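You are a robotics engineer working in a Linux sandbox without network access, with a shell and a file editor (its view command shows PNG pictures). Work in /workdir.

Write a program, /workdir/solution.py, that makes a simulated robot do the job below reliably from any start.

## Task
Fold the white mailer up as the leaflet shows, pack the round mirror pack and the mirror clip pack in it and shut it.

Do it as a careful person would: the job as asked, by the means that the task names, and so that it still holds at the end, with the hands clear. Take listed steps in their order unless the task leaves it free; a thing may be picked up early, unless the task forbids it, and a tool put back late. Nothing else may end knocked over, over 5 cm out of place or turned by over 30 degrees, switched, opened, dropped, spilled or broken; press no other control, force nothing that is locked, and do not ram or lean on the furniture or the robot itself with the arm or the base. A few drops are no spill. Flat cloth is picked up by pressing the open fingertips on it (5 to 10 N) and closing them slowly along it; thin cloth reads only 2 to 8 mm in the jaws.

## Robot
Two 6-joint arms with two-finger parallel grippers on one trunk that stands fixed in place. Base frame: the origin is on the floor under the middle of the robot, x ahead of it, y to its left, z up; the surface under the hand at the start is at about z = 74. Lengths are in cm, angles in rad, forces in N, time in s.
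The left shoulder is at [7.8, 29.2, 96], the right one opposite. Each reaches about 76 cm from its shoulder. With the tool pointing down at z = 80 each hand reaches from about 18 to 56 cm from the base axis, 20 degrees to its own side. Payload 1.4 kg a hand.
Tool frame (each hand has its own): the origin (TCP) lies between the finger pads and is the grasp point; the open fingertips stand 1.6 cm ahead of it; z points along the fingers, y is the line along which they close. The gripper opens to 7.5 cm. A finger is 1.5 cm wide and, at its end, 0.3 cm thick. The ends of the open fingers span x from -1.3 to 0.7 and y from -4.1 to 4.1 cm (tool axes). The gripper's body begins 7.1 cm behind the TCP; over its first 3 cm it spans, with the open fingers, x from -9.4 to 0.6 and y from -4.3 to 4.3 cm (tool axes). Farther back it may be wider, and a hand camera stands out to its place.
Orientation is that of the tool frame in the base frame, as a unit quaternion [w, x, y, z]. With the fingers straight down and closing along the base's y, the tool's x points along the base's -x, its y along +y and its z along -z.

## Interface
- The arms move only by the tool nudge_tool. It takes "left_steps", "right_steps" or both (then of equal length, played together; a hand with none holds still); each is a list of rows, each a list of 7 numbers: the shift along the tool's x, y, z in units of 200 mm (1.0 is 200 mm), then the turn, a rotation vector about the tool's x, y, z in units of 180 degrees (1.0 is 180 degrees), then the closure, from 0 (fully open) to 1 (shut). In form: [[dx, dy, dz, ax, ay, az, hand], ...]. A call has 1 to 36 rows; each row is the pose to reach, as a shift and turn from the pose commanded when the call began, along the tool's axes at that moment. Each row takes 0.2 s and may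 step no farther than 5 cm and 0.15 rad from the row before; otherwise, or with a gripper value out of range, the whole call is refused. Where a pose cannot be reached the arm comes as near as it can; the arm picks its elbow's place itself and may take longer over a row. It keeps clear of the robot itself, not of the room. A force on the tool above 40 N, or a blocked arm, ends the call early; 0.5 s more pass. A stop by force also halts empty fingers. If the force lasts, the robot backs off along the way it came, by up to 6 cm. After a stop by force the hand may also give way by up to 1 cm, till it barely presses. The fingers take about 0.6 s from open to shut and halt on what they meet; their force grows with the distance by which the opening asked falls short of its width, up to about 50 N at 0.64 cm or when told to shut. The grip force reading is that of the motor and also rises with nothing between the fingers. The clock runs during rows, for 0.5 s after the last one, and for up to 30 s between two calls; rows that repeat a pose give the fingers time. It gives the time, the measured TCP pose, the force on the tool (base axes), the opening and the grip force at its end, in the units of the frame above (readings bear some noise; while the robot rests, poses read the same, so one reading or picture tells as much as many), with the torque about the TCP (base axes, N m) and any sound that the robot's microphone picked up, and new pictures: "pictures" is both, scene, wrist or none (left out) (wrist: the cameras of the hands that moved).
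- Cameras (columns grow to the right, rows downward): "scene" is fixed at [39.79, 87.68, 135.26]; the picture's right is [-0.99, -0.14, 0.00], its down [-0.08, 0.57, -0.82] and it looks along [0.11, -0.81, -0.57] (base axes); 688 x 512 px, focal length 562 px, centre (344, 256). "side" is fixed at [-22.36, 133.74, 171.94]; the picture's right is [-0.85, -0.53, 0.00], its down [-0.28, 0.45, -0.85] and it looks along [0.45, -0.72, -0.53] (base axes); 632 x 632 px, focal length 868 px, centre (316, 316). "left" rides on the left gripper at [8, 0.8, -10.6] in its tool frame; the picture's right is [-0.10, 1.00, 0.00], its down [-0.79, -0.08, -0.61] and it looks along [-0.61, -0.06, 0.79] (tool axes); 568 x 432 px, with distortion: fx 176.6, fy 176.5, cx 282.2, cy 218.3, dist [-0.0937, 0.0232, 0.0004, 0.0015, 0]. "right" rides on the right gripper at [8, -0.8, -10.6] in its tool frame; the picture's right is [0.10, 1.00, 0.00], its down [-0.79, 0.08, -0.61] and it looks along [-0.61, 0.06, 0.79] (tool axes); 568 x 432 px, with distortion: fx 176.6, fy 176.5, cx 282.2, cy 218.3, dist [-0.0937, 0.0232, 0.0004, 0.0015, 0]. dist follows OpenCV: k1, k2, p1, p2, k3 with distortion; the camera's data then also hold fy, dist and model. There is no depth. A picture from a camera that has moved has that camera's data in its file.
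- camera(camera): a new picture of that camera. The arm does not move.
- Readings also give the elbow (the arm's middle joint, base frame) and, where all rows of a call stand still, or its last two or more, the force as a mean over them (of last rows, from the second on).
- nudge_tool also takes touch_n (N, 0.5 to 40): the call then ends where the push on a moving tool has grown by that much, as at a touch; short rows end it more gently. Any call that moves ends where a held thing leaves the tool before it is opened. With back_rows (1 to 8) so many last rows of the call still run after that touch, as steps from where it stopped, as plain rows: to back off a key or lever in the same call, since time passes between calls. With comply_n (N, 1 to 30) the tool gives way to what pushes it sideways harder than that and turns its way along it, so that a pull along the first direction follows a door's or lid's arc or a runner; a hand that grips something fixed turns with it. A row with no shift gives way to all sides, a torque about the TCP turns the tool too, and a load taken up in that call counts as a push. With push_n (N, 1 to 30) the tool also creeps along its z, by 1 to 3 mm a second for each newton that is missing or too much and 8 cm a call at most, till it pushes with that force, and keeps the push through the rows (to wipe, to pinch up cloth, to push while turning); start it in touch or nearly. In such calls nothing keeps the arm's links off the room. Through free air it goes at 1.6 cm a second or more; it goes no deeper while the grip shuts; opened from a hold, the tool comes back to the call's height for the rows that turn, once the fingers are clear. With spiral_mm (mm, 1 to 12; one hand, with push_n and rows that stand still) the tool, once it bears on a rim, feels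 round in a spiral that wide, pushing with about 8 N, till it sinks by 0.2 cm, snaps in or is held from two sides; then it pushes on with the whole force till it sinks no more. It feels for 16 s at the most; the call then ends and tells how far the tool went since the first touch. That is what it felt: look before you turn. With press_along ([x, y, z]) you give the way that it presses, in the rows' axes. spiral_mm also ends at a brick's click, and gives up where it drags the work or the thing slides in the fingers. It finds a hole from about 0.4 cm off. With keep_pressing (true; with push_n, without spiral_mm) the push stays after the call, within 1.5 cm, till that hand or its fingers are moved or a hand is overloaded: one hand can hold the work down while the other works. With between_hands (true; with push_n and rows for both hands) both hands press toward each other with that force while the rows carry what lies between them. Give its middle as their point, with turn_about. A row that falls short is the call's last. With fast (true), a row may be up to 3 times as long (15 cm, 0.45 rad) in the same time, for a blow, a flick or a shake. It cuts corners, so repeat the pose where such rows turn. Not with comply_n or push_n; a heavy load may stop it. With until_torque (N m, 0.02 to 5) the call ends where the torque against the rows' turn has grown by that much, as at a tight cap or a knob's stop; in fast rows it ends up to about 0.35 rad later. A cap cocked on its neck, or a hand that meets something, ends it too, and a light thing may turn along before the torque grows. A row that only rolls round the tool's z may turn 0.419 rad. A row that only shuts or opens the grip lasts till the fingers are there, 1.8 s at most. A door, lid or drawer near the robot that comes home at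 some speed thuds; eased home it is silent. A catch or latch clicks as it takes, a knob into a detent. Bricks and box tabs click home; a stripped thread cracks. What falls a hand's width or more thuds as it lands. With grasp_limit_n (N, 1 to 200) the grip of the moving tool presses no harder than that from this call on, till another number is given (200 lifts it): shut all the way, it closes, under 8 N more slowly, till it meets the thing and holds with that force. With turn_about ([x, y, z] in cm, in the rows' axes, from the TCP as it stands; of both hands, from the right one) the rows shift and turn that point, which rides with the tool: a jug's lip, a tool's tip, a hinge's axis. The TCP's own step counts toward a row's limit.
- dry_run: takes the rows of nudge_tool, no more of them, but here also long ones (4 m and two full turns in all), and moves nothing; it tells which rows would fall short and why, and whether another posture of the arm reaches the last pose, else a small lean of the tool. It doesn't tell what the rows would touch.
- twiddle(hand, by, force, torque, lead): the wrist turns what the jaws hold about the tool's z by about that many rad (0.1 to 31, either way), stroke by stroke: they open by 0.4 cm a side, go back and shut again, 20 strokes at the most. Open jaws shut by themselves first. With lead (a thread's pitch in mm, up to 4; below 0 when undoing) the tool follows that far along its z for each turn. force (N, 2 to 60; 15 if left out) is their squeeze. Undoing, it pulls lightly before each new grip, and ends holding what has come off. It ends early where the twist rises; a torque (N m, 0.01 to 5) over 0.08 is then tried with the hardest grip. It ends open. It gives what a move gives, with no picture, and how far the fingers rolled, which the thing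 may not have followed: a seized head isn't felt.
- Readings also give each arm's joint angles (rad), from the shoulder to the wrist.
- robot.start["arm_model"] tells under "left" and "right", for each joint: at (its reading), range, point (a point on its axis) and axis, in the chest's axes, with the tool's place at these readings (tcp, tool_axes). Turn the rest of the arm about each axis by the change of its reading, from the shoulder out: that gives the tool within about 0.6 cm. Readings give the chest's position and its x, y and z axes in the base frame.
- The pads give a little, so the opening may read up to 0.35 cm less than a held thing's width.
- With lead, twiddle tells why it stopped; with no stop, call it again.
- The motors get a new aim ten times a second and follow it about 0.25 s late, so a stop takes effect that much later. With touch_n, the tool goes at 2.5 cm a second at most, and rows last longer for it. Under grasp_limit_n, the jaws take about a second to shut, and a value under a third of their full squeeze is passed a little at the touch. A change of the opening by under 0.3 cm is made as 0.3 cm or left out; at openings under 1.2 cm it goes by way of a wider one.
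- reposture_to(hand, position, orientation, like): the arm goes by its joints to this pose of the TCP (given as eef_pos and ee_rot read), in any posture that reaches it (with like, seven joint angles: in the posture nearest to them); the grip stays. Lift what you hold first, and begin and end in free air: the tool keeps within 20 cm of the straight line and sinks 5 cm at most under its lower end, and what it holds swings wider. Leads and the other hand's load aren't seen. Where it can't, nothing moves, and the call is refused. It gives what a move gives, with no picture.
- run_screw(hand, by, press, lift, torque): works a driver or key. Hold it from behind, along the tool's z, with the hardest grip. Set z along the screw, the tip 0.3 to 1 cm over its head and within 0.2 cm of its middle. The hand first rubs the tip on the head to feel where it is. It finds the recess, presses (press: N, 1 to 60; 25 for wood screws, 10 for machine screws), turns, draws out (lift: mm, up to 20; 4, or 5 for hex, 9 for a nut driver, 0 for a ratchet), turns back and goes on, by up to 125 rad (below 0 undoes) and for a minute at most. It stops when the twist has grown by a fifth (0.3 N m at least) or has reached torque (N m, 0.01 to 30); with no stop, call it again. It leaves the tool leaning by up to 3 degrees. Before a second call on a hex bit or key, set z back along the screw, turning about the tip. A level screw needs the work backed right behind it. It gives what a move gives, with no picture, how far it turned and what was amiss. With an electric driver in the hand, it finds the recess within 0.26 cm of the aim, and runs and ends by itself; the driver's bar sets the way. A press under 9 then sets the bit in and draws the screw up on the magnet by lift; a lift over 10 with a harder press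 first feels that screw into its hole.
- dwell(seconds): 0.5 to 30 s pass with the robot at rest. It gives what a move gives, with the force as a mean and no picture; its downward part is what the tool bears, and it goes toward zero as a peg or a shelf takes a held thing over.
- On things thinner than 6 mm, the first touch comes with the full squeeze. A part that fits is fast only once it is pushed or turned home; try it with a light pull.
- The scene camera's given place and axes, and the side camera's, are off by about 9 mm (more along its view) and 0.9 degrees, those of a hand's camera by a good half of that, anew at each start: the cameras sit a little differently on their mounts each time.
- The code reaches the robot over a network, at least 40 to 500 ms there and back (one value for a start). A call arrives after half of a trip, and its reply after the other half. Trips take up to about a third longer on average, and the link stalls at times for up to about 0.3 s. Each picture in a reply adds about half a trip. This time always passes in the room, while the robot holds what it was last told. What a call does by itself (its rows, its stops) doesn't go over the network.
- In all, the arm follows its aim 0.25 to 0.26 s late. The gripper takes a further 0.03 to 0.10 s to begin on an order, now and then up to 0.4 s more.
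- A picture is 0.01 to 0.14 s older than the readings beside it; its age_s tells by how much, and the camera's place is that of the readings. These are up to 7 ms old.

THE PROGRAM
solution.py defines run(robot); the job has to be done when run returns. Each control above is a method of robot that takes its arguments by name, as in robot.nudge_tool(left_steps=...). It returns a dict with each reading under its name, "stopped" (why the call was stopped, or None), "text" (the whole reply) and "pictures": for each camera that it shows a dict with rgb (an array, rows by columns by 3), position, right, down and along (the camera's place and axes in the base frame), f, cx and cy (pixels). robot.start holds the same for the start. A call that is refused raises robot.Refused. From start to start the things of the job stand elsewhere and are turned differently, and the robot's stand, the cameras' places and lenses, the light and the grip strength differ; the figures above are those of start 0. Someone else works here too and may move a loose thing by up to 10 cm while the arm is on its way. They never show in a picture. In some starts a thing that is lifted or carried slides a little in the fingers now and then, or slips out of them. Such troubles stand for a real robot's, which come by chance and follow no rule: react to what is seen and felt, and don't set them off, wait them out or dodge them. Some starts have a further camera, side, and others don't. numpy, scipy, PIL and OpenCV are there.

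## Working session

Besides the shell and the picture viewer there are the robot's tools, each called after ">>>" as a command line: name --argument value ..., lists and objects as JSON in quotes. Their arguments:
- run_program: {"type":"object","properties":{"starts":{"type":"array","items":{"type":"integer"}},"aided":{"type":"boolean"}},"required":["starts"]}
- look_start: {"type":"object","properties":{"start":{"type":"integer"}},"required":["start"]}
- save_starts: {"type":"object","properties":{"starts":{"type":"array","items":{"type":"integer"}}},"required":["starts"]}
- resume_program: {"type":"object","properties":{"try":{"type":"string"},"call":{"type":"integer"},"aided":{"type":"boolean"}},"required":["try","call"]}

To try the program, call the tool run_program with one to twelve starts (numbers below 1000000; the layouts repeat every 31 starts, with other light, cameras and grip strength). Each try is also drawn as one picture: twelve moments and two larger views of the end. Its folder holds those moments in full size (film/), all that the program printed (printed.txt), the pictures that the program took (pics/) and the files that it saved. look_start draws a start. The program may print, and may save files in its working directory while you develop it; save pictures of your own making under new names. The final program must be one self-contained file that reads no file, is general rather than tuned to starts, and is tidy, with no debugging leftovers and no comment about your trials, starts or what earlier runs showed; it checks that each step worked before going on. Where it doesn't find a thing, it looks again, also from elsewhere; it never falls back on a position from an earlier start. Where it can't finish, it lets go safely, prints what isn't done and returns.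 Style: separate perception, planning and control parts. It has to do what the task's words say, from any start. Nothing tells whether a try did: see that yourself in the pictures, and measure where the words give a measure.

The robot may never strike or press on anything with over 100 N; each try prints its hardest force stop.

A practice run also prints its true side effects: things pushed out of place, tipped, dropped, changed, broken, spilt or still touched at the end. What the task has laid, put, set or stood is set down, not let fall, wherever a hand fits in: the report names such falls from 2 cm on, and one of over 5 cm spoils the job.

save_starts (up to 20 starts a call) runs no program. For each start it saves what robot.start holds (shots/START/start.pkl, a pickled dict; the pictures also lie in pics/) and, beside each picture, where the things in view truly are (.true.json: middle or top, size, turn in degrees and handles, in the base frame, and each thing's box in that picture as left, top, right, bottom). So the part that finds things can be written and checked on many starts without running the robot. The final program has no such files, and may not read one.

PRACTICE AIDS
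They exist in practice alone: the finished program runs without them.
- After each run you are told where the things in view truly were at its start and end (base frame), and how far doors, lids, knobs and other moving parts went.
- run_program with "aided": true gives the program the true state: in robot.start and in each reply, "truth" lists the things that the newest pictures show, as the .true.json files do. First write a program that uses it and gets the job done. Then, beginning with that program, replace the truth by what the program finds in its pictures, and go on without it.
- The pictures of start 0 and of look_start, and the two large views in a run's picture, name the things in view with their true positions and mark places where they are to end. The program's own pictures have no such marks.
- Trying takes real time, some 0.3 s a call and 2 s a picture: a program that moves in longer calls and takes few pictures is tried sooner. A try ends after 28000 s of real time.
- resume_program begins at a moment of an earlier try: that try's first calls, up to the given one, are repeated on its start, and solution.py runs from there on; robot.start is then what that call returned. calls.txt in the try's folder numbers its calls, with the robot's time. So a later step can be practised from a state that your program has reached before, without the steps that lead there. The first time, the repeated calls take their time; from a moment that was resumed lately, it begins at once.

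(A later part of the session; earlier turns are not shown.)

>>> run_program --starts '[120,121,122,123,124,125,126,127,128,129,130]'

```text
start 120: the program ran to its end; ended at 1522 s after 480 calls; force stops 0; side effects: none; picture: runs/139_start120/film.png
truly, at the start (base frame, cm): white mailer middle [32.8, -4.0, 74.1], turned -124.0 degrees; round mirror pack middle [42.7, 32.3, 75.0], turned 158.0 degrees; white mailer inside top [33.1, -4.2, 74.3], turned -124.0 degrees; mirror clip pack middle [36.9, -39.9, 75.0], turned -147.0 degrees; white mailer right lid wing middle [42.4, -25.4, 74.1], turned to 0.0 degrees (shut 90.0, open 0.0); white mailer right back ear middle [33.4, -20.7, 74.1], turned to 0.0 degrees (shut 90.0, open 0.0); white mailer lid middle [49.2, -15.2, 74.1], turned to 0.0 degrees (shut 90.0, open 0.0); white mailer right outer wall middle [24.8, -15.7, 74.1], turned to 0.0 degrees (shut 90.0, open 0.0); white mailer back wall middle [41.1, -9.6, 74.1], turned to -0.0 degrees (shut 90.0, open 0.0); white mailer right wall top middle [22.7, -18.8, 74.1], turned to 0.0 degrees (shut 90.0, open 0.0); white mailer front wall middle [24.6, 1.6, 74.1], turned to 0.0 degrees (shut 90.0, open 0.0); white mailer left front ear middle [32.3, 12.7, 74.1], turned to -0.0 degrees (shut 90.0, open 0.0); white mailer right inner wall middle [20.7, -21.8, 74.1], turned to 0.0 degrees (shut 90.0, open 0.0); white mailer tuck flap middle [57.0, -20.5, 74.1], turned to -0.0 degrees (shut 90.0, open 0.0); white mailer left outer wall middle [40.8, 7.7, 74.1], turned to 0.0 degrees (shut 90.0, open 0.0); white mailer left wall top middle [42.9, 10.8, 74.1], turned to 0.0 degrees (shut 90.0, open 0.0)
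truly, at the end (base frame, cm): white mailer middle [39.9, -3.4, 74.1], turned -3.0 degrees; round mirror pack middle [35.2, -3.0, 75.3], turned 179.0 degrees; white mailer inside top [39.9, -3.0, 74.3], turned -3.0 degrees; mirror clip pack middle [42.7, -3.5, 75.3], turned -5.0 degrees; white mailer front wall middle [39.6, -10.1, 77.5], turned to 89.2 degrees (shut 90.0, open 0.0); white mailer tuck flap middle [39.6, -9.8, 77.4], turned to 88.7 degrees (shut 90.0, open 0.0); white mailer back wall middle [40.2, 3.1, 77.5], turned to 91.1 degrees (shut 90.0, open 0.0); white mailer left front ear middle [29.2, -6.7, 77.4], turned to 89.6 degrees (shut 90.0, open 0.0); white mailer left back ear middle [29.5, 0.6, 77.3], turned to 89.6 degrees (shut 90.0, open 0.0); white mailer left wall top middle [29.4, -3.0, 80.9], turned to 88.9 degrees (shut 90.0, open 0.0); white mailer lid middle [39.9, -3.4, 80.6], turned to 90.9 degrees (shut 90.0, open 0.0); white mailer left lid wing middle [30.7, -3.0, 78.1], turned to 101.5 degrees (shut 90.0, open 0.0); white mailer left inner wall middle [29.7, -3.0, 77.6], turned to 90.5 degrees (shut 90.0, open 0.0); white mailer left outer wall middle [29.0, -3.0, 77.5], turned to 89.6 degrees (shut 90.0, open 0.0); white mailer right front ear middle [50.2, -7.6, 77.4], turned to 89.6 degrees (shut 90.0, open 0.0); white mailer right wall top middle [50.4, -3.9, 80.9], turned to 88.9 degrees (shut 90.0, open 0.0)
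truly, parts that move: white mailer right lid wing turns from 90 (shut) to 0 (open) degrees: 0 at the start, -4.6 to 172 on the way, 103 at the end; white mailer right back ear turns from 90 (shut) to 0 (open) degrees: 0 at the start, -71.6 to 142.2 on the way, 89.6 at the end; white mailer lid turns from 90 (shut) to 0 (open) degrees: 0 at the start, -56 to 90.9 on the way, 90.9 at the end; white mailer right outer wall turns from 90 (shut) to 0 (open) degrees: 0 at the start, -0.1 to 90.4 on the way, 89.6 at the end; white mailer back wall turns from 90 (shut) to 0 (open) degrees: -0 at the start, -0 to 159.1 on the way, 91.1 at the end; white mailer right wall top turns from 90 (shut) to 0 (open) degrees: 0 at the start, -1 to 99.6 on the way, 88.9 at the end; white mailer front wall turns from 90 (shut) to 0 (open) degrees: 0 at the start, 0 to 158.1 on the way, 89.2 at the end; white mailer left front ear turns from 90 (shut) to 0 (open) degrees: -0 at the start, -68.4 to 136.7 on the way, 89.6 at the end
The mailer is folded, packed and shut.

start 121: the program ran to its end; ended at 1443 s after 424 calls; force stops 0; side effects: none; picture: runs/139_start121/film.png
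truly, at the start (base frame, cm): white mailer middle [36.5, 19.2, 74.1], turned -97.0 degrees; round mirror pack middle [37.8, 52.7, 75.0], turned -144.0 degrees; white mailer inside top [36.9, 19.2, 74.3], turned -97.0 degrees; mirror clip pack middle [37.1, -16.4, 75.0], turned -98.0 degrees; white mailer right front ear middle [25.1, 7.0, 74.1], turned to -0.0 degrees (shut 90.0, open 0.0); white mailer right wall top middle [34.4, 1.5, 74.1], turned to 0.0 degrees (shut 90.0, open 0.0); white mailer right inner wall middle [34.0, -2.1, 74.1], turned to 0.0 degrees (shut 90.0, open 0.0); white mailer right outer wall middle [34.9, 5.1, 74.1], turned to 0.0 degrees (shut 90.0, open 0.0); white mailer left front ear middle [28.2, 33.8, 74.1], turned to -0.0 degrees (shut 90.0, open 0.0); white mailer left outer wall middle [38.1, 33.3, 74.1], turned to 0.0 degrees (shut 90.0, open 0.0); white mailer left wall top middle [38.6, 37.0, 74.1], turned to 0.0 degrees (shut 90.0, open 0.0); white mailer left inner wall middle [39.0, 40.6, 74.1], turned to 0.0 degrees (shut 90.0, open 0.0); white mailer right back ear middle [44.7, 4.7, 74.1], turned to 0.0 degrees (shut 90.0, open 0.0); white mailer front wall middle [26.6, 20.4, 74.1], turned to 0.0 degrees (shut 90.0, open 0.0); white mailer left back ear middle [47.9, 31.5, 74.1], turned to 0.0 degrees (shut 90.0, open 0.0); white mailer back wall middle [46.4, 18.1, 74.1], turned to -0.0 degrees (shut 90.0, open 0.0)
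truly, at the end (base frame, cm): white mailer middle [39.7, -3.8, 74.1], turned -2.0 degrees; round mirror pack middle [35.3, -3.2, 75.3], turned 179.0 degrees; white mailer inside top [39.7, -3.4, 74.3], turned -2.0 degrees; mirror clip pack middle [42.7, -3.5, 75.3], turned -3.0 degrees; white mailer front wall middle [39.4, -10.5, 77.5], turned to 89.2 degrees (shut 90.0, open 0.0); white mailer tuck flap middle [39.4, -10.2, 77.4], turned to 88.7 degrees (shut 90.0, open 0.0); white mailer back wall middle [39.9, 2.8, 77.5], turned to 91.1 degrees (shut 90.0, open 0.0); white mailer left front ear middle [29.0, -7.1, 77.4], turned to 89.6 degrees (shut 90.0, open 0.0); white mailer left back ear middle [29.3, 0.2, 77.3], turned to 89.6 degrees (shut 90.0, open 0.0); white mailer left wall top middle [29.2, -3.4, 80.8], turned to 90.8 degrees (shut 90.0, open 0.0); white mailer lid middle [39.7, -3.8, 80.6], turned to 90.9 degrees (shut 90.0, open 0.0); white mailer left lid wing middle [30.4, -3.5, 78.1], turned to 98.8 degrees (shut 90.0, open 0.0); white mailer left inner wall middle [29.5, -3.4, 77.5], turned to 88.6 degrees (shut 90.0, open 0.0); white mailer left outer wall middle [28.8, -3.4, 77.5], turned to 89.6 degrees (shut 90.0, open 0.0); white mailer right front ear middle [50.0, -7.9, 77.4], turned to 89.6 degrees (shut 90.0, open 0.0); white mailer right wall top middle [50.2, -4.2, 80.9], turned to 90.3 degrees (shut 90.0, open 0.0)
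truly, parts that move: white mailer right front ear turns from 90 (shut) to 0 (open) degrees: -0 at the start, -69.7 to 136.7 on the way, 89.6 at the end; white mailer right wall top turns from 90 (shut) to 0 (open) degrees: 0 at the start, -1.3 to 99.6 on the way, 90.3 at the end; white mailer right inner wall turns from 90 (shut) to 0 (open) degrees: 0 at the start, -0.1 to 106.9 on the way, 89.1 at the end; white mailer right outer wall turns from 90 (shut) to 0 (open) degrees: 0 at the start, -0.1 to 90.4 on the way, 89.6 at the end; white mailer left front ear turns from 90 (shut) to 0 (open) degrees: -0 at the start, -69.7 to 140.1 on the way, 89.6 at the end; white mailer left outer wall turns from 90 (shut) to 0 (open) degrees: 0 at the start, -0.1 to 90.5 on the way, 89.6 at the end; white mailer left wall top turns from 90 (shut) to 0 (open) degrees: 0 at the start, -1.1 to 99.2 on the way, 90.8 at the end; white mailer left inner wall turns from 90 (shut) to 0 (open) degrees: 0 at the start, -0.1 to 109 on the way, 88.6 at the end
The mailer is folded, packed and shut.

start 122: the program ran to its end; ended at 1490 s after 451 calls; force stops 0; side effects: none; picture: runs/139_start122/film.png
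truly, at the start (base frame, cm): white mailer middle [42.8, 12.0, 74.1], turned -104.0 degrees; round mirror pack middle [51.4, 42.0, 75.0], turned -107.0 degrees; white mailer inside top [43.1, 11.9, 74.3], turned -104.0 degrees; mirror clip pack middle [47.1, -28.0, 75.0], turned 125.0 degrees; white mailer front wall middle [33.1, 14.4, 74.1], turned to 0.0 degrees (shut 90.0, open 0.0); white mailer left front ear middle [36.4, 27.4, 74.1], turned to -0.0 degrees (shut 90.0, open 0.0); white mailer right front ear middle [29.9, 1.2, 74.1], turned to -0.0 degrees (shut 90.0, open 0.0); white mailer left outer wall middle [46.1, 25.8, 74.1], turned to 0.0 degrees (shut 90.0, open 0.0); white mailer right outer wall middle [39.4, -1.8, 74.1], turned to 0.0 degrees (shut 90.0, open 0.0); white mailer left wall top middle [47.0, 29.4, 74.1], turned to 0.0 degrees (shut 90.0, open 0.0); white mailer right wall top middle [38.5, -5.4, 74.1], turned to 0.0 degrees (shut 90.0, open 0.0); white mailer back wall middle [52.5, 9.6, 74.1], turned to -0.0 degrees (shut 90.0, open 0.0); white mailer left inner wall middle [47.9, 32.9, 74.1], turned to 0.0 degrees (shut 90.0, open 0.0); white mailer right inner wall middle [37.6, -8.9, 74.1], turned to 0.0 degrees (shut 90.0, open 0.0); white mailer left back ear middle [55.6, 22.7, 74.1], turned to 0.0 degrees (shut 90.0, open 0.0); white mailer right back ear middle [49.1, -3.5, 74.1], turned to 0.0 degrees (shut 90.0, open 0.0)
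truly, at the end (base frame, cm): white mailer middle [37.4, -3.6, 74.1], turned -3.0 degrees; round mirror pack middle [32.9, -2.7, 75.3], turned 177.0 degrees; white mailer inside top [37.4, -3.2, 74.3], turned -3.0 degrees; white mailer front wall middle [37.0, -10.2, 77.5], turned to 89.3 degrees (shut 90.0, open 0.0); white mailer tuck flap middle [37.0, -9.9, 77.4], turned to 88.7 degrees (shut 90.0, open 0.0); white mailer back wall middle [37.7, 3.0, 77.5], turned to 91.1 degrees (shut 90.0, open 0.0); white mailer left back ear middle [27.1, 0.6, 77.3], turned to 89.6 degrees (shut 90.0, open 0.0); white mailer left front ear middle [26.7, -6.6, 77.4], turned to 89.6 degrees (shut 90.0, open 0.0); white mailer left wall top middle [26.9, -2.9, 80.8], turned to 91.4 degrees (shut 90.0, open 0.0); white mailer lid middle [37.4, -3.5, 80.6], turned to 91.0 degrees (shut 90.0, open 0.0); white mailer left lid wing middle [28.1, -3.0, 78.1], turned to 100.6 degrees (shut 90.0, open 0.0); white mailer left inner wall middle [27.2, -3.0, 77.5], turned to 87.9 degrees (shut 90.0, open 0.0); white mailer left outer wall middle [26.5, -2.9, 77.5], turned to 89.6 degrees (shut 90.0, open 0.0); white mailer right front ear middle [47.6, -7.8, 77.4], turned to 89.6 degrees (shut 90.0, open 0.0); white mailer right wall top middle [47.9, -4.2, 80.9], turned to 89.8 degrees (shut 90.0, open 0.0); white mailer right lid wing middle [46.6, -4.1, 78.1], turned to 100.7 degrees (shut 90.0, open 0.0)
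truly, parts that move: white mailer front wall turns from 90 (shut) to 0 (open) degrees: 0 at the start, 0 to 159.2 on the way, 89.3 at the end; white mailer left front ear turns from 90 (shut) to 0 (open) degrees: -0 at the start, -72 to 141 on the way, 89.6 at the end; white mailer right front ear turns from 90 (shut) to 0 (open) degrees: -0 at the start, -72 to 138.8 on the way, 89.6 at the end; white mailer left outer wall turns from 90 (shut) to 0 (open) degrees: 0 at the start, -0.1 to 90.5 on the way, 89.6 at the end; white mailer right outer wall turns from 90 (shut) to 0 (open) degrees: 0 at the start, -0.1 to 90.4 on the way, 89.6 at the end; white mailer left wall top turns from 90 (shut) to 0 (open) degrees: 0 at the start, -0.9 to 99.4 on the way, 91.4 at the end; white mailer right wall top turns from 90 (shut) to 0 (open) degrees: 0 at the start, -1.2 to 99.6 on the way, 89.8 at the end; white mailer back wall turns from 90 (shut) to 0 (open) degrees: -0 at the start, -0.2 to 159.7 on the way, 91.1 at the end
The mailer is folded, packed and shut.

start 123: the program ran to its end; ended at 444 s after 250 calls; force stops 0; side effects: none; picture: runs/139_start123/film.png
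truly, at the start (base frame, cm): white mailer middle [46.3, 18.4, 74.1], turned -63.0 degrees; round mirror pack middle [49.8, 46.9, 75.0], turned 85.0 degrees; white mailer inside top [46.7, 18.6, 74.3], turned -63.0 degrees; mirror clip pack middle [55.6, -23.0, 75.0], turned 138.0 degrees; white mailer left inner wall middle [36.4, 37.5, 74.1], turned to 0.0 degrees (shut 90.0, open 0.0); white mailer left wall top middle [38.1, 34.3, 74.1], turned to 0.0 degrees (shut 90.0, open 0.0); white mailer left outer wall middle [39.8, 31.0, 74.1], turned to 0.0 degrees (shut 90.0, open 0.0); white mailer left front ear middle [31.4, 25.8, 74.1], turned to -0.0 degrees (shut 90.0, open 0.0); white mailer left back ear middle [48.9, 34.9, 74.1], turned to 0.0 degrees (shut 90.0, open 0.0); white mailer left lid wing middle [58.4, 38.4, 74.1], turned to 0.0 degrees (shut 90.0, open 0.0)
truly, at the end (base frame, cm): white mailer middle [46.3, 18.4, 74.1], turned -63.0 degrees; round mirror pack middle [40.9, 53.5, 75.0], turned 72.0 degrees; white mailer inside top [46.7, 18.6, 74.3], turned -63.0 degrees; mirror clip pack middle [55.6, -23.0, 75.0], turned 138.0 degrees; white mailer left inner wall middle [36.4, 37.5, 74.1], turned to 0.0 degrees (shut 90.0, open 0.0); white mailer left wall top middle [38.1, 34.3, 74.1], turned to 0.0 degrees (shut 90.0, open 0.0); white mailer left outer wall middle [39.8, 31.0, 74.1], turned to 0.0 degrees (shut 90.0, open 0.0); white mailer left front ear middle [31.4, 25.8, 74.1], turned to -0.0 degrees (shut 90.0, open 0.0); white mailer left back ear middle [48.9, 34.9, 74.1], turned to 0.0 degrees (shut 90.0, open 0.0); white mailer left lid wing middle [58.4, 38.4, 74.1], turned to 0.0 degrees (shut 90.0, open 0.0); white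 mailer front wall middle [37.5, 13.8, 74.1], turned to 0.0 degrees (shut 90.0, open 0.0); white mailer back wall middle [55.2, 23.0, 74.1], turned to -0.0 degrees (shut 90.0, open 0.0); white mailer lid middle [64.0, 27.5, 74.1], turned to 0.0 degrees (shut 90.0, open 0.0); white mailer right outer wall middle [52.9, 5.8, 74.1], turned to 0.0 degrees (shut 90.0, open 0.0); white mailer right front ear middle [43.8, 1.9, 74.1], turned to -0.0 degrees (shut 90.0, open 0.0); white mailer tuck flap middle [72.4, 31.9, 74.1], turned to -0.0 degrees (shut 90.0, open 0.0)
truly, parts that move: white mailer left inner wall turns from 90 (shut) to 0 (open) degrees: 0 at the start, 0 to 0 on the way, 0 at the end; white mailer left wall top turns from 90 (shut) to 0 (open) degrees: 0 at the start, 0 to 0 on the way, 0 at the end; white mailer left outer wall turns from 90 (shut) to 0 (open) degrees: 0 at the start, 0 to 0 on the way, 0 at the end; white mailer left front ear turns from 90 (shut) to 0 (open) degrees: -0 at the start, -0 to -0 on the way, -0 at the end; white mailer left back ear turns from 90 (shut) to 0 (open) degrees: 0 at the start, 0 to 0 on the way, 0 at the end; white mailer left lid wing turns from 90 (shut) to 0 (open) degrees: 0 at the start, 0 to 0 on the way, 0 at the end; white mailer front wall turns from 90 (shut) to 0 (open) degrees: 0 at the start, 0 to 0 on the way, 0 at the end; white mailer back wall turns from 90 (shut) to 0 (open) degrees: -0 at the start, -0 to -0 on the way, -0 at the end
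Trouble with moving the mirror clip pack aside: the mirror clip pack keeps moving
Trouble with moving the mirror clip pack aside: the mirror clip pack keeps moving
Trouble with moving the mirror clip pack aside: the mirror clip pack keeps moving
Trouble with moving the mirror clip pack aside: the mirror clip pack keeps moving
Trouble with moving the mirror clip pack aside: the mirror clip pack keeps moving
Trouble with moving the mirror clip pack aside: the mirror clip pack keeps moving
Gave up (moving the mirror clip pack aside failed 6 times). Not done: making room, folding the tray, packing, shutting the lid.

start 124: the program ran to its end; ended at 177 s after 95 calls; force stops 0; side effects: none; picture: runs/139_start124/film.png
truly, at the start (base frame, cm): white mailer middle [41.4, 7.1, 74.1], turned -116.0 degrees; round mirror pack middle [49.8, 44.1, 75.0], turned -132.0 degrees; white mailer inside top [41.8, 7.0, 74.3], turned -116.0 degrees; mirror clip pack middle [52.3, -24.6, 75.0], turned 171.0 degrees; white mailer right inner wall middle [31.9, -12.2, 74.1], turned to 0.0 degrees (shut 90.0, open 0.0); white mailer left front ear middle [38.5, 23.6, 74.1], turned to -0.0 degrees (shut 90.0, open 0.0); white mailer right wall top middle [33.5, -8.9, 74.1], turned to 0.0 degrees (shut 90.0, open 0.0); white mailer right back ear middle [44.3, -9.3, 74.1], turned to 0.0 degrees (shut 90.0, open 0.0); white mailer right outer wall middle [35.1, -5.6, 74.1], turned to 0.0 degrees (shut 90.0, open 0.0); white mailer left inner wall middle [51.0, 26.4, 74.1], turned to 0.0 degrees (shut 90.0, open 0.0)
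truly, at the end (base frame, cm): white mailer middle [41.4, 7.1, 74.1], turned -116.0 degrees; round mirror pack middle [41.7, 43.7, 75.0], turned -109.0 degrees; white mailer inside top [41.8, 7.0, 74.3], turned -116.0 degrees; mirror clip pack middle [52.3, -24.6, 75.0], turned 171.0 degrees; white mailer left front ear middle [38.5, 23.6, 74.1], turned to -0.0 degrees (shut 90.0, open 0.0); white mailer left inner wall middle [51.0, 26.4, 74.1], turned to 0.0 degrees (shut 90.0, open 0.0); white mailer left wall top middle [49.3, 23.2, 74.1], turned to 0.0 degrees (shut 90.0, open 0.0); white mailer left outer wall middle [47.7, 19.9, 74.1], turned to 0.0 degrees (shut 90.0, open 0.0); white mailer right inner wall middle [31.9, -12.2, 74.1], turned to 0.0 degrees (shut 90.0, open 0.0); white mailer front wall middle [32.5, 11.6, 74.1], turned to 0.0 degrees (shut 90.0, open 0.0); white mailer right wall top middle [33.5, -8.9, 74.1], turned to 0.0 degrees (shut 90.0, open 0.0); white mailer right back ear middle [44.3, -9.3, 74.1], turned to 0.0 degrees (shut 90.0, open 0.0); white mailer right lid wing middle [53.9, -12.7, 74.1], turned to 0.0 degrees (shut 90.0, open 0.0); white mailer right outer wall middle [35.1, -5.6, 74.1], turned to 0.0 degrees (shut 90.0, open 0.0); white mailer left back ear middle [56.2, 14.9, 74.1], turned to 0.0 degrees (shut 90.0, open 0.0); white mailer right front ear middle [26.6, -0.6, 74.1], turned to -0.0 degrees (shut 90.0, open 0.0)
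truly, parts that move: white mailer right inner wall turns from 90 (shut) to 0 (open) degrees: 0 at the start, 0 to 0 on the way, 0 at the end; white mailer left front ear turns from 90 (shut) to 0 (open) degrees: -0 at the start, -0 to -0 on the way, -0 at the end; white mailer right wall top turns from 90 (shut) to 0 (open) degrees: 0 at the start, 0 to 0 on the way, 0 at the end; white mailer right back ear turns from 90 (shut) to 0 (open) degrees: 0 at the start, 0 to 0 on the way, 0 at the end; white mailer right outer wall turns from 90 (shut) to 0 (open) degrees: 0 at the start, 0 to 0 on the way, 0 at the end; white mailer left inner wall turns from 90 (shut) to 0 (open) degrees: 0 at the start, 0 to 0 on the way, 0 at the end; white mailer left wall top turns from 90 (shut) to 0 (open) degrees: 0 at the start, 0 to 0 on the way, 0 at the end; white mailer left outer wall turns from 90 (shut) to 0 (open) degrees: 0 at the start, 0 to 0 on the way, 0 at the end
Trouble with moving the mirror clip pack aside: the mirror clip pack keeps moving
Gave up (there is no free place for the mirror clip pack). Not done: making room, folding the tray, packing, shutting the lid.

start 125: the program ran to its end; ended at 1416 s after 448 calls; force stops 0; side effects: none; picture: runs/139_start125/film.png
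truly, at the start (base frame, cm): white mailer middle [41.9, 0.4, 74.1], turned -102.0 degrees; round mirror pack middle [47.3, 37.3, 75.0], turned 138.0 degrees; white mailer inside top [42.3, 0.3, 74.3], turned -102.0 degrees; mirror clip pack middle [47.7, -33.3, 75.0], turned -54.0 degrees; white mailer left front ear middle [35.0, 15.6, 74.1], turned to -0.0 degrees (shut 90.0, open 0.0); white mailer left outer wall middle [44.8, 14.3, 74.1], turned to 0.0 degrees (shut 90.0, open 0.0); white mailer left wall top middle [45.6, 17.9, 74.1], turned to 0.0 degrees (shut 90.0, open 0.0); white mailer left inner wall middle [46.3, 21.4, 74.1], turned to 0.0 degrees (shut 90.0, open 0.0); white mailer front wall middle [32.1, 2.4, 74.1], turned to 0.0 degrees (shut 90.0, open 0.0); white mailer right front ear middle [29.4, -10.8, 74.1], turned to -0.0 degrees (shut 90.0, open 0.0); white mailer left back ear middle [54.3, 11.5, 74.1], turned to 0.0 degrees (shut 90.0, open 0.0); white mailer right outer wall middle [38.9, -13.5, 74.1], turned to 0.0 degrees (shut 90.0, open 0.0); white mailer right wall top middle [38.1, -17.1, 74.1], turned to 0.0 degrees (shut 90.0, open 0.0); white mailer right inner wall middle [37.4, -20.7, 74.1], turned to 0.0 degrees (shut 90.0, open 0.0); white mailer back wall middle [51.7, -1.7, 74.1], turned to -0.0 degrees (shut 90.0, open 0.0); white mailer right back ear middle [48.7, -14.9, 74.1], turned to 0.0 degrees (shut 90.0, open 0.0)
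truly, at the end (base frame, cm): white mailer middle [39.3, -3.2, 74.1], turned -1.0 degrees; round mirror pack middle [34.6, -2.7, 75.3], turned -180.0 degrees; white mailer inside top [39.3, -2.8, 74.3], turned -1.0 degrees; mirror clip pack middle [42.1, -2.9, 75.3], turned 177.0 degrees; white mailer front wall middle [39.1, -9.9, 77.5], turned to 89.2 degrees (shut 90.0, open 0.0); white mailer tuck flap middle [39.1, -9.6, 77.4], turned to 88.7 degrees (shut 90.0, open 0.0); white mailer back wall middle [39.4, 3.4, 77.5], turned to 91.1 degrees (shut 90.0, open 0.0); white mailer left front ear middle [28.7, -6.7, 77.4], turned to 89.6 degrees (shut 90.0, open 0.0); white mailer left back ear middle [28.8, 0.6, 77.3], turned to 89.6 degrees (shut 90.0, open 0.0); white mailer left wall top middle [28.7, -3.0, 80.8], turned to 90.8 degrees (shut 90.0, open 0.0); white mailer lid middle [39.3, -3.2, 80.6], turned to 90.9 degrees (shut 90.0, open 0.0); white mailer left lid wing middle [29.9, -3.0, 78.1], turned to 98.4 degrees (shut 90.0, open 0.0); white mailer left inner wall middle [29.1, -3.0, 77.5], turned to 88.6 degrees (shut 90.0, open 0.0); white mailer left outer wall middle [28.4, -3.0, 77.5], turned to 89.6 degrees (shut 90.0, open 0.0); white mailer right front ear middle [49.7, -7.1, 77.4], turned to 89.6 degrees (shut 90.0, open 0.0); white mailer right wall top middle [49.8, -3.4, 80.8], turned to 91.2 degrees (shut 90.0, open 0.0)
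truly, parts that move: white mailer left front ear turns from 90 (shut) to 0 (open) degrees: -0 at the start, -68.8 to 139.8 on the way, 89.6 at the end; white mailer left outer wall turns from 90 (shut) to 0 (open) degrees: 0 at the start, -0.1 to 90.5 on the way, 89.6 at the end; white mailer left wall top turns from 90 (shut) to 0 (open) degrees: 0 at the start, -0.9 to 99.4 on the way, 90.8 at the end; white mailer left inner wall turns from 90 (shut) to 0 (open) degrees: 0 at the start, 0 to 109.2 on the way, 88.6 at the end; white mailer front wall turns from 90 (shut) to 0 (open) degrees: 0 at the start, 0 to 158.2 on the way, 89.2 at the end; white mailer right front ear turns from 90 (shut) to 0 (open) degrees: -0 at the start, -68.8 to 136.6 on the way, 89.6 at the end; white mailer left back ear turns from 90 (shut) to 0 (open) degrees: 0 at the start, -69 to 144.7 on the way, 89.6 at the end; white mailer right outer wall turns from 90 (shut) to 0 (open) degrees: 0 at the start, -0.1 to 90.4 on the way, 89.6 at the end
The mailer is folded, packed and shut.

start 126: the program ran to its end; ended at 1467 s after 422 calls; force stops 0; side effects: none; picture: runs/139_start126/film.png
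truly, at the start (base frame, cm): white mailer middle [34.0, -1.9, 74.1], turned -103.0 degrees; round mirror pack middle [38.1, 43.7, 75.0], turned -75.0 degrees; white mailer inside top [34.4, -2.0, 74.3], turned -103.0 degrees; mirror clip pack middle [40.7, -31.4, 75.0], turned -66.0 degrees; white mailer left front ear middle [27.4, 13.5, 74.1], turned to -0.0 degrees (shut 90.0, open 0.0); white mailer right outer wall middle [30.9, -15.7, 74.1], turned to 0.0 degrees (shut 90.0, open 0.0); white mailer right wall top middle [30.0, -19.3, 74.1], turned to 0.0 degrees (shut 90.0, open 0.0); white mailer left wall top middle [38.0, 15.6, 74.1], turned to 0.0 degrees (shut 90.0, open 0.0); white mailer left outer wall middle [37.2, 12.0, 74.1], turned to 0.0 degrees (shut 90.0, open 0.0); white mailer right inner wall middle [29.2, -22.9, 74.1], turned to 0.0 degrees (shut 90.0, open 0.0); white mailer left inner wall middle [38.9, 19.1, 74.1], turned to 0.0 degrees (shut 90.0, open 0.0); white mailer right front ear middle [21.4, -12.8, 74.1], turned to -0.0 degrees (shut 90.0, open 0.0); white mailer right back ear middle [40.6, -17.2, 74.1], turned to 0.0 degrees (shut 90.0, open 0.0); white mailer front wall middle [24.3, 0.4, 74.1], turned to 0.0 degrees (shut 90.0, open 0.0); white mailer back wall middle [43.8, -4.1, 74.1], turned to -0.0 degrees (shut 90.0, open 0.0); white mailer left back ear middle [46.7, 9.1, 74.1], turned to 0.0 degrees (shut 90.0, open 0.0)
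truly, at the end (base frame, cm): white mailer middle [39.2, -3.4, 74.1], turned 0.0 degrees; round mirror pack middle [34.5, -2.9, 75.3], turned -89.0 degrees; white mailer inside top [39.2, -3.0, 74.3], turned 0.0 degrees; mirror clip pack middle [42.4, -3.7, 75.3], turned 177.0 degrees; white mailer front wall middle [39.1, -10.1, 77.5], turned to 89.2 degrees (shut 90.0, open 0.0); white mailer tuck flap middle [39.1, -9.8, 77.4], turned to 88.7 degrees (shut 90.0, open 0.0); white mailer back wall middle [39.2, 3.1, 77.5], turned to 91.1 degrees (shut 90.0, open 0.0); white mailer left front ear middle [28.6, -7.1, 77.4], turned to 89.6 degrees (shut 90.0, open 0.0); white mailer left wall top middle [28.7, -3.4, 80.9], turned to 89.4 degrees (shut 90.0, open 0.0); white mailer left back ear middle [28.7, 0.2, 77.3], turned to 89.6 degrees (shut 90.0, open 0.0); white mailer lid middle [39.2, -3.4, 80.6], turned to 90.9 degrees (shut 90.0, open 0.0); white mailer left lid wing middle [29.9, -3.4, 78.1], turned to 100.2 degrees (shut 90.0, open 0.0); white mailer left inner wall middle [29.0, -3.4, 77.6], turned to 89.9 degrees (shut 90.0, open 0.0); white mailer left outer wall middle [28.3, -3.4, 77.5], turned to 89.6 degrees (shut 90.0, open 0.0); white mailer right wall top middle [49.7, -3.5, 80.8], turned to 91.1 degrees (shut 90.0, open 0.0); white mailer right lid wing middle [48.4, -3.5, 78.1], turned to 101.8 degrees (shut 90.0, open 0.0)
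truly, parts that move: white mailer left front ear turns from 90 (shut) to 0 (open) degrees: -0 at the start, -69.9 to 138.1 on the way, 89.6 at the end; white mailer right outer wall turns from 90 (shut) to 0 (open) degrees: 0 at the start, -0.1 to 90.4 on the way, 89.6 at the end; white mailer right wall top turns from 90 (shut) to 0 (open) degrees: 0 at the start, -1.4 to 99.2 on the way, 91.1 at the end; white mailer left wall top turns from 90 (shut) to 0 (open) degrees: 0 at the start, -0.7 to 97.5 on the way, 89.4 at the end; white mailer left outer wall turns from 90 (shut) to 0 (open) degrees: 0 at the start, -0.1 to 90.4 on the way, 89.6 at the end; white mailer right inner wall turns from 90 (shut) to 0 (open) degrees: 0 at the start, -0.1 to 108.9 on the way, 88.3 at the end; white mailer left inner wall turns from 90 (shut) to 0 (open) degrees: 0 at the start, 0 to 109.6 on the way, 89.9 at the end; white mailer right front ear turns from 90 (shut) to 0 (open) degrees: -0 at the start, -69.9 to 139.7 on the way, 89.6 at the end
The mailer is folded, packed and shut.

start 127: the program ran to its end; ended at 1646 s after 467 calls; force stops 1, the hardest at 40 N; side effects: none; picture: runs/139_start127/film.png
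truly, at the start (base frame, cm): white mailer middle [37.6, -4.8, 74.1], turned -117.0 degrees; round mirror pack middle [43.2, 30.7, 75.0], turned 60.0 degrees; white mailer inside top [37.9, -5.0, 74.3], turned -117.0 degrees; mirror clip pack middle [45.1, -34.8, 75.0], turned -5.0 degrees; white mailer left front ear middle [34.8, 11.6, 74.1], turned to -0.0 degrees (shut 90.0, open 0.0); white mailer front wall middle [28.7, -0.4, 74.1], turned to 0.0 degrees (shut 90.0, open 0.0); white mailer left outer wall middle [44.0, 7.8, 74.1], turned to 0.0 degrees (shut 90.0, open 0.0); white mailer right outer wall middle [31.2, -17.5, 74.1], turned to 0.0 degrees (shut 90.0, open 0.0); white mailer left wall top middle [45.6, 11.1, 74.1], turned to 0.0 degrees (shut 90.0, open 0.0); white mailer right wall top middle [29.5, -20.8, 74.1], turned to 0.0 degrees (shut 90.0, open 0.0); white mailer right front ear middle [22.7, -12.5, 74.1], turned to -0.0 degrees (shut 90.0, open 0.0); white mailer left inner wall middle [47.3, 14.4, 74.1], turned to 0.0 degrees (shut 90.0, open 0.0); white mailer right inner wall middle [27.9, -24.1, 74.1], turned to 0.0 degrees (shut 90.0, open 0.0); white mailer right back ear middle [40.3, -21.3, 74.1], turned to 0.0 degrees (shut 90.0, open 0.0); white mailer back wall middle [46.5, -9.4, 74.1], turned to -0.0 degrees (shut 90.0, open 0.0); white mailer left back ear middle [52.5, 2.8, 74.1], turned to 0.0 degrees (shut 90.0, open 0.0)
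truly, at the end (base frame, cm): white mailer middle [39.7, -2.5, 74.1], turned 1.0 degrees; round mirror pack middle [35.0, -2.3, 75.3], turned 92.0 degrees; white mailer inside top [39.7, -2.1, 74.3], turned 1.0 degrees; mirror clip pack middle [42.7, -2.2, 75.3], turned -180.0 degrees; white mailer front wall middle [39.9, -9.2, 77.5], turned to 89.2 degrees (shut 90.0, open 0.0); white mailer tuck flap middle [39.9, -8.9, 77.4], turned to 88.7 degrees (shut 90.0, open 0.0); white mailer back wall middle [39.6, 4.1, 77.5], turned to 91.1 degrees (shut 90.0, open 0.0); white mailer left front ear middle [29.3, -6.4, 77.4], turned to 89.6 degrees (shut 90.0, open 0.0); white mailer left wall top middle [29.2, -2.7, 80.9], turned to 90.0 degrees (shut 90.0, open 0.0); white mailer left back ear middle [29.2, 0.9, 77.3], turned to 89.6 degrees (shut 90.0, open 0.0); white mailer lid middle [39.7, -2.5, 80.6], turned to 90.9 degrees (shut 90.0, open 0.0); white mailer left lid wing middle [30.4, -2.7, 78.1], turned to 98.5 degrees (shut 90.0, open 0.0); white mailer left inner wall middle [29.6, -2.7, 77.5], turned to 89.4 degrees (shut 90.0, open 0.0); white mailer left outer wall middle [28.9, -2.7, 77.5], turned to 89.6 degrees (shut 90.0, open 0.0); white mailer right front ear middle [50.3, -6.0, 77.4], turned to 89.6 degrees (shut 90.0, open 0.0); white mailer right back ear middle [50.2, 1.2, 77.3], turned to 89.6 degrees (shut 90.0, open 0.0)
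truly, parts that move: white mailer left front ear turns from 90 (shut) to 0 (open) degrees: -0 at the start, -70.2 to 138.4 on the way, 89.6 at the end; white mailer front wall turns from 90 (shut) to 0 (open) degrees: 0 at the start, 0 to 158.7 on the way, 89.2 at the end; white mailer left outer wall turns from 90 (shut) to 0 (open) degrees: 0 at the start, -0.1 to 90.4 on the way, 89.6 at the end; white mailer right outer wall turns from 90 (shut) to 0 (open) degrees: 0 at the start, -0.1 to 90.4 on the way, 89.6 at the end; white mailer left wall top turns from 90 (shut) to 0 (open) degrees: 0 at the start, -1.3 to 99.3 on the way, 90 at the end; white mailer right wall top turns from 90 (shut) to 0 (open) degrees: 0 at the start, -1.4 to 99.6 on the way, 89.2 at the end; white mailer right front ear turns from 90 (shut) to 0 (open) degrees: -0 at the start, -70.2 to 137.3 on the way, 89.6 at the end; white mailer left inner wall turns from 90 (shut) to 0 (open) degrees: 0 at the start, -0.1 to 109.3 on the way, 89.4 at the end
Trouble with moving the mirror clip pack aside: stopped in row 4 (right hand): the held thing left the tool
Trouble with creasing the left wing: stopped in row 1 (right hand): the force on the tool passed its limit at 40 N (the readings are from after the stop)
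The mailer is folded, packed and shut.

start 128: the program ran to its end; ended at 1342 s after 435 calls; force stops 0; side effects: none; picture: runs/139_start128/film.png
truly, at the start (base frame, cm): white mailer middle [39.0, 10.8, 74.1], turned -62.0 degrees; round mirror pack middle [41.4, 41.2, 75.0], turned -85.0 degrees; white mailer inside top [39.3, 11.0, 74.3], turned -62.0 degrees; mirror clip pack middle [44.1, -23.5, 75.0], turned -42.0 degrees; white mailer left outer wall middle [32.2, 23.3, 74.1], turned to 0.0 degrees (shut 90.0, open 0.0); white mailer left wall top middle [30.5, 26.6, 74.1], turned to 0.0 degrees (shut 90.0, open 0.0); white mailer left front ear middle [23.9, 18.0, 74.1], turned to -0.0 degrees (shut 90.0, open 0.0); white mailer left inner wall middle [28.7, 29.8, 74.1], turned to 0.0 degrees (shut 90.0, open 0.0); white mailer left back ear middle [41.2, 27.4, 74.1], turned to 0.0 degrees (shut 90.0, open 0.0); white mailer front wall middle [30.2, 6.1, 74.1], turned to 0.0 degrees (shut 90.0, open 0.0); white mailer back wall middle [47.8, 15.6, 74.1], turned to -0.0 degrees (shut 90.0, open 0.0); white mailer left lid wing middle [50.7, 31.1, 74.1], turned to 0.0 degrees (shut 90.0, open 0.0); white mailer lid middle [56.4, 20.3, 74.1], turned to 0.0 degrees (shut 90.0, open 0.0); white mailer right outer wall middle [45.7, -1.7, 74.1], turned to 0.0 degrees (shut 90.0, open 0.0); white mailer right front ear middle [36.7, -5.7, 74.1], turned to -0.0 degrees (shut 90.0, open 0.0); white mailer right back ear middle [54.0, 3.6, 74.1], turned to 0.0 degrees (shut 90.0, open 0.0)
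truly, at the end (base frame, cm): white mailer middle [37.5, -3.4, 74.1], turned -2.0 degrees; round mirror pack middle [33.2, -3.0, 75.3], turned -92.0 degrees; white mailer inside top [37.5, -3.0, 74.3], turned -2.0 degrees; mirror clip pack middle [40.8, -3.6, 75.3], turned 177.0 degrees; white mailer front wall middle [37.3, -10.1, 77.5], turned to 89.3 degrees (shut 90.0, open 0.0); white mailer tuck flap middle [37.3, -9.8, 77.4], turned to 88.7 degrees (shut 90.0, open 0.0); white mailer back wall middle [37.8, 3.2, 77.5], turned to 91.1 degrees (shut 90.0, open 0.0); white mailer left front ear middle [26.9, -6.7, 77.4], turned to 89.6 degrees (shut 90.0, open 0.0); white mailer left back ear middle [27.1, 0.6, 77.3], turned to 89.6 degrees (shut 90.0, open 0.0); white mailer left wall top middle [27.0, -3.0, 80.9], turned to 88.0 degrees (shut 90.0, open 0.0); white mailer lid middle [37.5, -3.3, 80.6], turned to 90.9 degrees (shut 90.0, open 0.0); white mailer left lid wing middle [28.3, -3.0, 78.1], turned to 101.4 degrees (shut 90.0, open 0.0); white mailer left inner wall middle [27.4, -3.0, 77.6], turned to 91.3 degrees (shut 90.0, open 0.0); white mailer left outer wall middle [26.7, -3.0, 77.5], turned to 89.6 degrees (shut 90.0, open 0.0); white mailer right front ear middle [47.9, -7.4, 77.4], turned to 89.6 degrees (shut 90.0, open 0.0); white mailer right wall top middle [48.0, -3.8, 80.8], turned to 90.4 degrees (shut 90.0, open 0.0)
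truly, parts that move: white mailer left outer wall turns from 90 (shut) to 0 (open) degrees: 0 at the start, -0.1 to 90.4 on the way, 89.6 at the end; white mailer left wall top turns from 90 (shut) to 0 (open) degrees: 0 at the start, -1 to 95 on the way, 88 at the end; white mailer left front ear turns from 90 (shut) to 0 (open) degrees: -0 at the start, -71.7 to 141.4 on the way, 89.6 at the end; white mailer left inner wall turns from 90 (shut) to 0 (open) degrees: 0 at the start, 0 to 109.4 on the way, 91.3 at the end; white mailer left back ear turns from 90 (shut) to 0 (open) degrees: 0 at the start, -73.6 to 139.2 on the way, 89.6 at the end; white mailer front wall turns from 90 (shut) to 0 (open) degrees: 0 at the start, 0 to 159.1 on the way, 89.3 at the end; white mailer back wall turns from 90 (shut) to 0 (open) degrees: -0 at the start, -0.1 to 159.7 on the way, 91.1 at the end; white mailer left lid wing turns from 90 (shut) to 0 (open) degrees: 0 at the start, 0 to 169.9 on the way, 101.4 at the end
The mailer is folded, packed and shut.

start 129: the program ran to its end; ended at 1567 s after 470 calls; force stops 1, the hardest at 40 N; side effects: none; picture: runs/139_start129/film.png
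truly, at the start (base frame, cm): white mailer middle [32.1, -0.8, 74.1], turned -106.0 degrees; round mirror pack middle [43.4, 37.7, 75.0], turned -84.0 degrees; white mailer inside top [32.5, -0.9, 74.3], turned -106.0 degrees; mirror clip pack middle [39.8, -31.7, 75.0], turned -160.0 degrees; white mailer right back ear middle [37.8, -16.5, 74.1], turned to 0.0 degrees (shut 90.0, open 0.0); white mailer right outer wall middle [28.2, -14.5, 74.1], turned to 0.0 degrees (shut 90.0, open 0.0); white mailer right wall top middle [27.1, -18.0, 74.1], turned to 0.0 degrees (shut 90.0, open 0.0); white mailer right inner wall middle [26.1, -21.5, 74.1], turned to 0.0 degrees (shut 90.0, open 0.0); white mailer right lid wing middle [47.9, -18.1, 74.1], turned to 0.0 degrees (shut 90.0, open 0.0); white mailer back wall middle [41.7, -3.6, 74.1], turned to -0.0 degrees (shut 90.0, open 0.0); white mailer right front ear middle [18.9, -11.1, 74.1], turned to -0.0 degrees (shut 90.0, open 0.0); white mailer lid middle [51.2, -6.3, 74.1], turned to 0.0 degrees (shut 90.0, open 0.0); white mailer front wall middle [22.5, 1.9, 74.1], turned to 0.0 degrees (shut 90.0, open 0.0); white mailer tuck flap middle [60.3, -8.9, 74.1], turned to -0.0 degrees (shut 90.0, open 0.0); white mailer left back ear middle [45.3, 9.4, 74.1], turned to 0.0 degrees (shut 90.0, open 0.0); white mailer left lid wing middle [54.6, 5.4, 74.1], turned to 0.0 degrees (shut 90.0, open 0.0)
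truly, at the end (base frame, cm): white mailer middle [40.1, -3.8, 74.1], turned -2.0 degrees; round mirror pack middle [35.3, -3.1, 75.3], turned -91.0 degrees; white mailer inside top [40.1, -3.4, 74.3], turned -2.0 degrees; mirror clip pack middle [43.3, -3.7, 75.3], turned -4.0 degrees; white mailer front wall middle [39.8, -10.5, 77.5], turned to 89.3 degrees (shut 90.0, open 0.0); white mailer tuck flap middle [39.8, -10.2, 77.4], turned to 88.7 degrees (shut 90.0, open 0.0); white mailer back wall middle [40.3, 2.8, 77.5], turned to 91.1 degrees (shut 90.0, open 0.0); white mailer left back ear middle [29.7, 0.2, 77.3], turned to 89.6 degrees (shut 90.0, open 0.0); white mailer left front ear middle [29.4, -7.1, 77.4], turned to 89.6 degrees (shut 90.0, open 0.0); white mailer left wall top middle [29.5, -3.4, 80.9], turned to 89.8 degrees (shut 90.0, open 0.0); white mailer lid middle [40.1, -3.8, 80.6], turned to 91.0 degrees (shut 90.0, open 0.0); white mailer left lid wing middle [30.9, -3.4, 78.2], turned to 102.8 degrees (shut 90.0, open 0.0); white mailer left inner wall middle [29.9, -3.4, 77.6], turned to 89.6 degrees (shut 90.0, open 0.0); white mailer left outer wall middle [29.2, -3.4, 77.5], turned to 89.6 degrees (shut 90.0, open 0.0); white mailer right front ear middle [50.4, -7.9, 77.4], turned to 89.6 degrees (shut 90.0, open 0.0); white mailer right wall top middle [50.6, -4.2, 80.9], turned to 90.0 degrees (shut 90.0, open 0.0)
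truly, parts that move: white mailer right back ear turns from 90 (shut) to 0 (open) degrees: 0 at the start, -71.9 to 139.6 on the way, 89.6 at the end; white mailer right outer wall turns from 90 (shut) to 0 (open) degrees: 0 at the start, -0.1 to 90.4 on the way, 89.6 at the end; white mailer right wall top turns from 90 (shut) to 0 (open) degrees: 0 at the start, -1.4 to 99.6 on the way, 90 at the end; white mailer right inner wall turns from 90 (shut) to 0 (open) degrees: 0 at the start, -0.1 to 106.7 on the way, 89.4 at the end; white mailer right lid wing turns from 90 (shut) to 0 (open) degrees: 0 at the start, -9.3 to 170.4 on the way, 101.6 at the end; white mailer back wall turns from 90 (shut) to 0 (open) degrees: -0 at the start, -0.1 to 159.2 on the way, 91.1 at the end; white mailer right front ear turns from 90 (shut) to 0 (open) degrees: -0 at the start, -70.6 to 136.9 on the way, 89.6 at the end; white mailer lid turns from 90 (shut) to 0 (open) degrees: 0 at the start, -54.9 to 91 on the way, 91 at the end
Trouble with moving the mirror clip pack aside: the mirror clip pack is not in the jaws, which are 0.0 cm apart
Trouble with lifting the front wall: stopped in row 8 (left hand): the force on the tool passed its limit at 40 N (the readings are from after the stop)
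The mailer is folded, packed and shut.

start 130: the program ran to its end; ended at 1465 s after 426 calls; force stops 0; side effects: none; picture: runs/139_start130/film.png
truly, at the start (base frame, cm): white mailer middle [31.8, 13.8, 74.1], turned -119.0 degrees; round mirror pack middle [37.6, 53.0, 75.0], turned -82.0 degrees; white mailer inside top [32.2, 13.6, 74.3], turned -119.0 degrees; mirror clip pack middle [31.4, -22.1, 75.0], turned 116.0 degrees; white mailer right outer wall middle [24.9, 1.3, 74.1], turned to 0.0 degrees (shut 90.0, open 0.0); white mailer right wall top middle [23.2, -1.9, 74.1], turned to 0.0 degrees (shut 90.0, open 0.0); white mailer right inner wall middle [21.4, -5.1, 74.1], turned to 0.0 degrees (shut 90.0, open 0.0); white mailer right back ear middle [33.9, -2.8, 74.1], turned to 0.0 degrees (shut 90.0, open 0.0); white mailer right front ear middle [16.6, 6.7, 74.1], turned to -0.0 degrees (shut 90.0, open 0.0); white mailer right lid wing middle [43.4, -6.6, 74.1], turned to 0.0 degrees (shut 90.0, open 0.0); white mailer back wall middle [40.6, 8.9, 74.1], turned to -0.0 degrees (shut 90.0, open 0.0); white mailer left front ear middle [29.7, 30.4, 74.1], turned to -0.0 degrees (shut 90.0, open 0.0); white mailer front wall middle [23.1, 18.6, 74.1], turned to 0.0 degrees (shut 90.0, open 0.0); white mailer left outer wall middle [38.7, 26.2, 74.1], turned to 0.0 degrees (shut 90.0, open 0.0); white mailer lid middle [49.2, 4.2, 74.1], turned to 0.0 degrees (shut 90.0, open 0.0); white mailer left wall top middle [40.5, 29.4, 74.1], turned to 0.0 degrees (shut 90.0, open 0.0)
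truly, at the end (base frame, cm): white mailer middle [38.6, -3.3, 74.1], turned -2.0 degrees; round mirror pack middle [33.8, -2.7, 75.3], turned -91.0 degrees; white mailer inside top [38.6, -2.9, 74.3], turned -2.0 degrees; mirror clip pack middle [41.3, -3.2, 75.3], turned 177.0 degrees; white mailer front wall middle [38.3, -10.0, 77.5], turned to 89.2 degrees (shut 90.0, open 0.0); white mailer tuck flap middle [38.3, -9.7, 77.4], turned to 88.7 degrees (shut 90.0, open 0.0); white mailer back wall middle [38.8, 3.3, 77.5], turned to 91.1 degrees (shut 90.0, open 0.0); white mailer left front ear middle [27.9, -6.6, 77.4], turned to 89.6 degrees (shut 90.0, open 0.0); white mailer left back ear middle [28.2, 0.6, 77.3], turned to 89.6 degrees (shut 90.0, open 0.0); white mailer left wall top middle [28.1, -2.9, 80.9], turned to 88.8 degrees (shut 90.0, open 0.0); white mailer lid middle [38.6, -3.3, 80.6], turned to 90.9 degrees (shut 90.0, open 0.0); white mailer left lid wing middle [29.0, -3.0, 78.1], turned to 93.7 degrees (shut 90.0, open 0.0); white mailer left inner wall middle [28.4, -3.0, 77.6], turned to 90.6 degrees (shut 90.0, open 0.0); white mailer left outer wall middle [27.7, -2.9, 77.5], turned to 89.6 degrees (shut 90.0, open 0.0); white mailer right wall top middle [49.1, -3.7, 80.9], turned to 89.2 degrees (shut 90.0, open 0.0); white mailer right back ear middle [49.2, -0.1, 77.3], turned to 89.6 degrees (shut 90.0, open 0.0)
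truly, parts that move: white mailer right outer wall turns from 90 (shut) to 0 (open) degrees: 0 at the start, -0.1 to 90.4 on the way, 89.6 at the end; white mailer right wall top turns from 90 (shut) to 0 (open) degrees: 0 at the start, -1.1 to 99.6 on the way, 89.2 at the end; white mailer right inner wall turns from 90 (shut) to 0 (open) degrees: 0 at the start, -0.1 to 110 on the way, 90.2 at the end; white mailer right back ear turns from 90 (shut) to 0 (open) degrees: 0 at the start, -73.7 to 139.4 on the way, 89.6 at the end; white mailer right front ear turns from 90 (shut) to 0 (open) degrees: -0 at the start, -70.2 to 138 on the way, 89.6 at the end; white mailer right lid wing turns from 90 (shut) to 0 (open) degrees: 0 at the start, -2.7 to 167.4 on the way, 100 at the end; white mailer back wall turns from 90 (shut) to 0 (open) degrees: -0 at the start, -0.1 to 159.8 on the way, 91.1 at the end; white mailer left front ear turns from 90 (shut) to 0 (open) degrees: -0 at the start, -70.2 to 139.9 on the way, 89.6 at the end
The mailer is folded, packed and shut.
```

```bash
cd /workdir; ls runs/139_start123/pics | grep png | tr '\n' ' '; echo; ls runs/139_start124/pics | grep png | tr '\n' ' '; sed -n 55,96p runs/139_start124/calls.txt | cut -c1-110; cat mont.py
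```

```text
000_left.png 000_right.png 000_scene.png 000_side.png 004_left.png 005_right.png 009_left.png 011_left.png 014_left.png 016_left.png 019_left.png 021_left.png 024_left.png 026_left.png 031_right.png 033_right.png 036_right.png 038_right.png 041_right.png 043_right.png 046_right.png 048_right.png 053_left.png 057_left.png 058_right.png 062_left.png 065_left.png 068_left.png 079_left.png 083_right.png 086_right.png 089_right.png 092_right.png 096_right.png 099_right.png 103_right.png 106_right.png 110_right.png 113_right.png 121_right.png 123_right.png 127_right.png 130_right.png 134_right.png 137_right.png 141_right.png 144_right.png 147_right.png 155_right.png 157_right.png 161_right.png 164_right.png 168_right.png 171_right.png 174_right.png 178_right.png 181_right.png 189_right.png 191_right.png 194_right.png 197_right.png 201_right.png 204_right.png 207_right.png 211_right.png 214_right.png 221_right.png 224_right.png 227_right.png 230_right.png 233_right.png 237_right.png 240_right.png 243_right.png 247_right.png 254_right.png 256_right.png 259_right.png 263_right.png 266_right.png 269_right.png 272_right.png 276_right.png 279_right.png 
000_left.png 000_right.png 000_scene.png 000_side.png 004_left.png 006_left.png 009_left.png 011_left.png 014_left.png 016_left.png 019_left.png 021_left.png 026_right.png 028_right.png 031_right.png 033_right.png 036_right.png 038_right.png 041_right.png 043_right.png 048_left.png 052_left.png 053_right.png 057_left.png 060_left.png 063_left.png 074_left.png 078_right.png 081_right.png 084_right.png 087_right.png 091_right.png 094_right.png 098_right.png 101_right.png 105_right.png 113_right.png 55 114.3 s nudge_tool
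56 115.8 s nudge_tool
57 117.5 s nudge_tool
58 117.7 s camera
59 120.6 s nudge_tool
60 121.9 s nudge_tool
61 122.1 s camera
62 123.7 s nudge_tool
63 125.1 s nudge_tool
64 125.3 s camera
65 128.6 s nudge_tool
66 128.8 s camera
67 130.8 s nudge_tool
68 133.5 s nudge_tool
69 133.7 s camera
70 135.3 s nudge_tool
71 138.4 s nudge_tool
72 138.6 s camera
73 141.2 s nudge_tool
74 143.9 s nudge_tool
75 144.1 s camera
76 145.7 s nudge_tool
77 148.6 s nudge_tool
78 148.8 s camera
79 151.4 s nudge_tool
80 154.1 s nudge_tool
81 154.3 s camera
82 155.8 s nudge_tool
83 158.7 s nudge_tool
84 158.9 s camera
85 162.2 s nudge_tool
86 164.1 s nudge_tool
87 165.2 s nudge_tool
88 166.9 s nudge_tool
89 168.1 s nudge_tool
90 170.8 s nudge_tool
91 171.0 s camera
92 172.9 s nudge_tool
93 174.0 s nudge_tool
94 175.7 s nudge_tool
95 176.8 s nudge_tool
import sys,glob
from PIL import Image, ImageDraw
def mont(files,out,cols=4,w=400,crop=None):
    ims=[]
    for f in files:
        im=Image.open(f).convert('RGB')
        if crop: im=im.crop(crop)
        im=im.resize((w,int(w*im.height/im.width)),Image.LANCZOS); ImageDraw.Draw(im).text((3,3),f.split('/')[-1][:-4],fill=(255,255,0)); ims.append(im)
    h=max(i.height for i in ims); W=Image.new('RGB',(w*min(cols,len(ims)),h*((len(ims)+cols-1)//cols)))
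    for k,im in enumerate(ims): W.paste(im,((k%cols)*w,(k//cols)*h))
    W.save(out)
if __name__=='__main__':
    a=sys.argv[1:]; cols=int(a[0]); w=int(a[1]); crop=None; a=a[2:]
    if ',' in a[0]: crop=tuple(map(int,a[0].split(','))); a=a[1:]
    mont(a,'/workdir/v/m.png',cols,w,crop)
```

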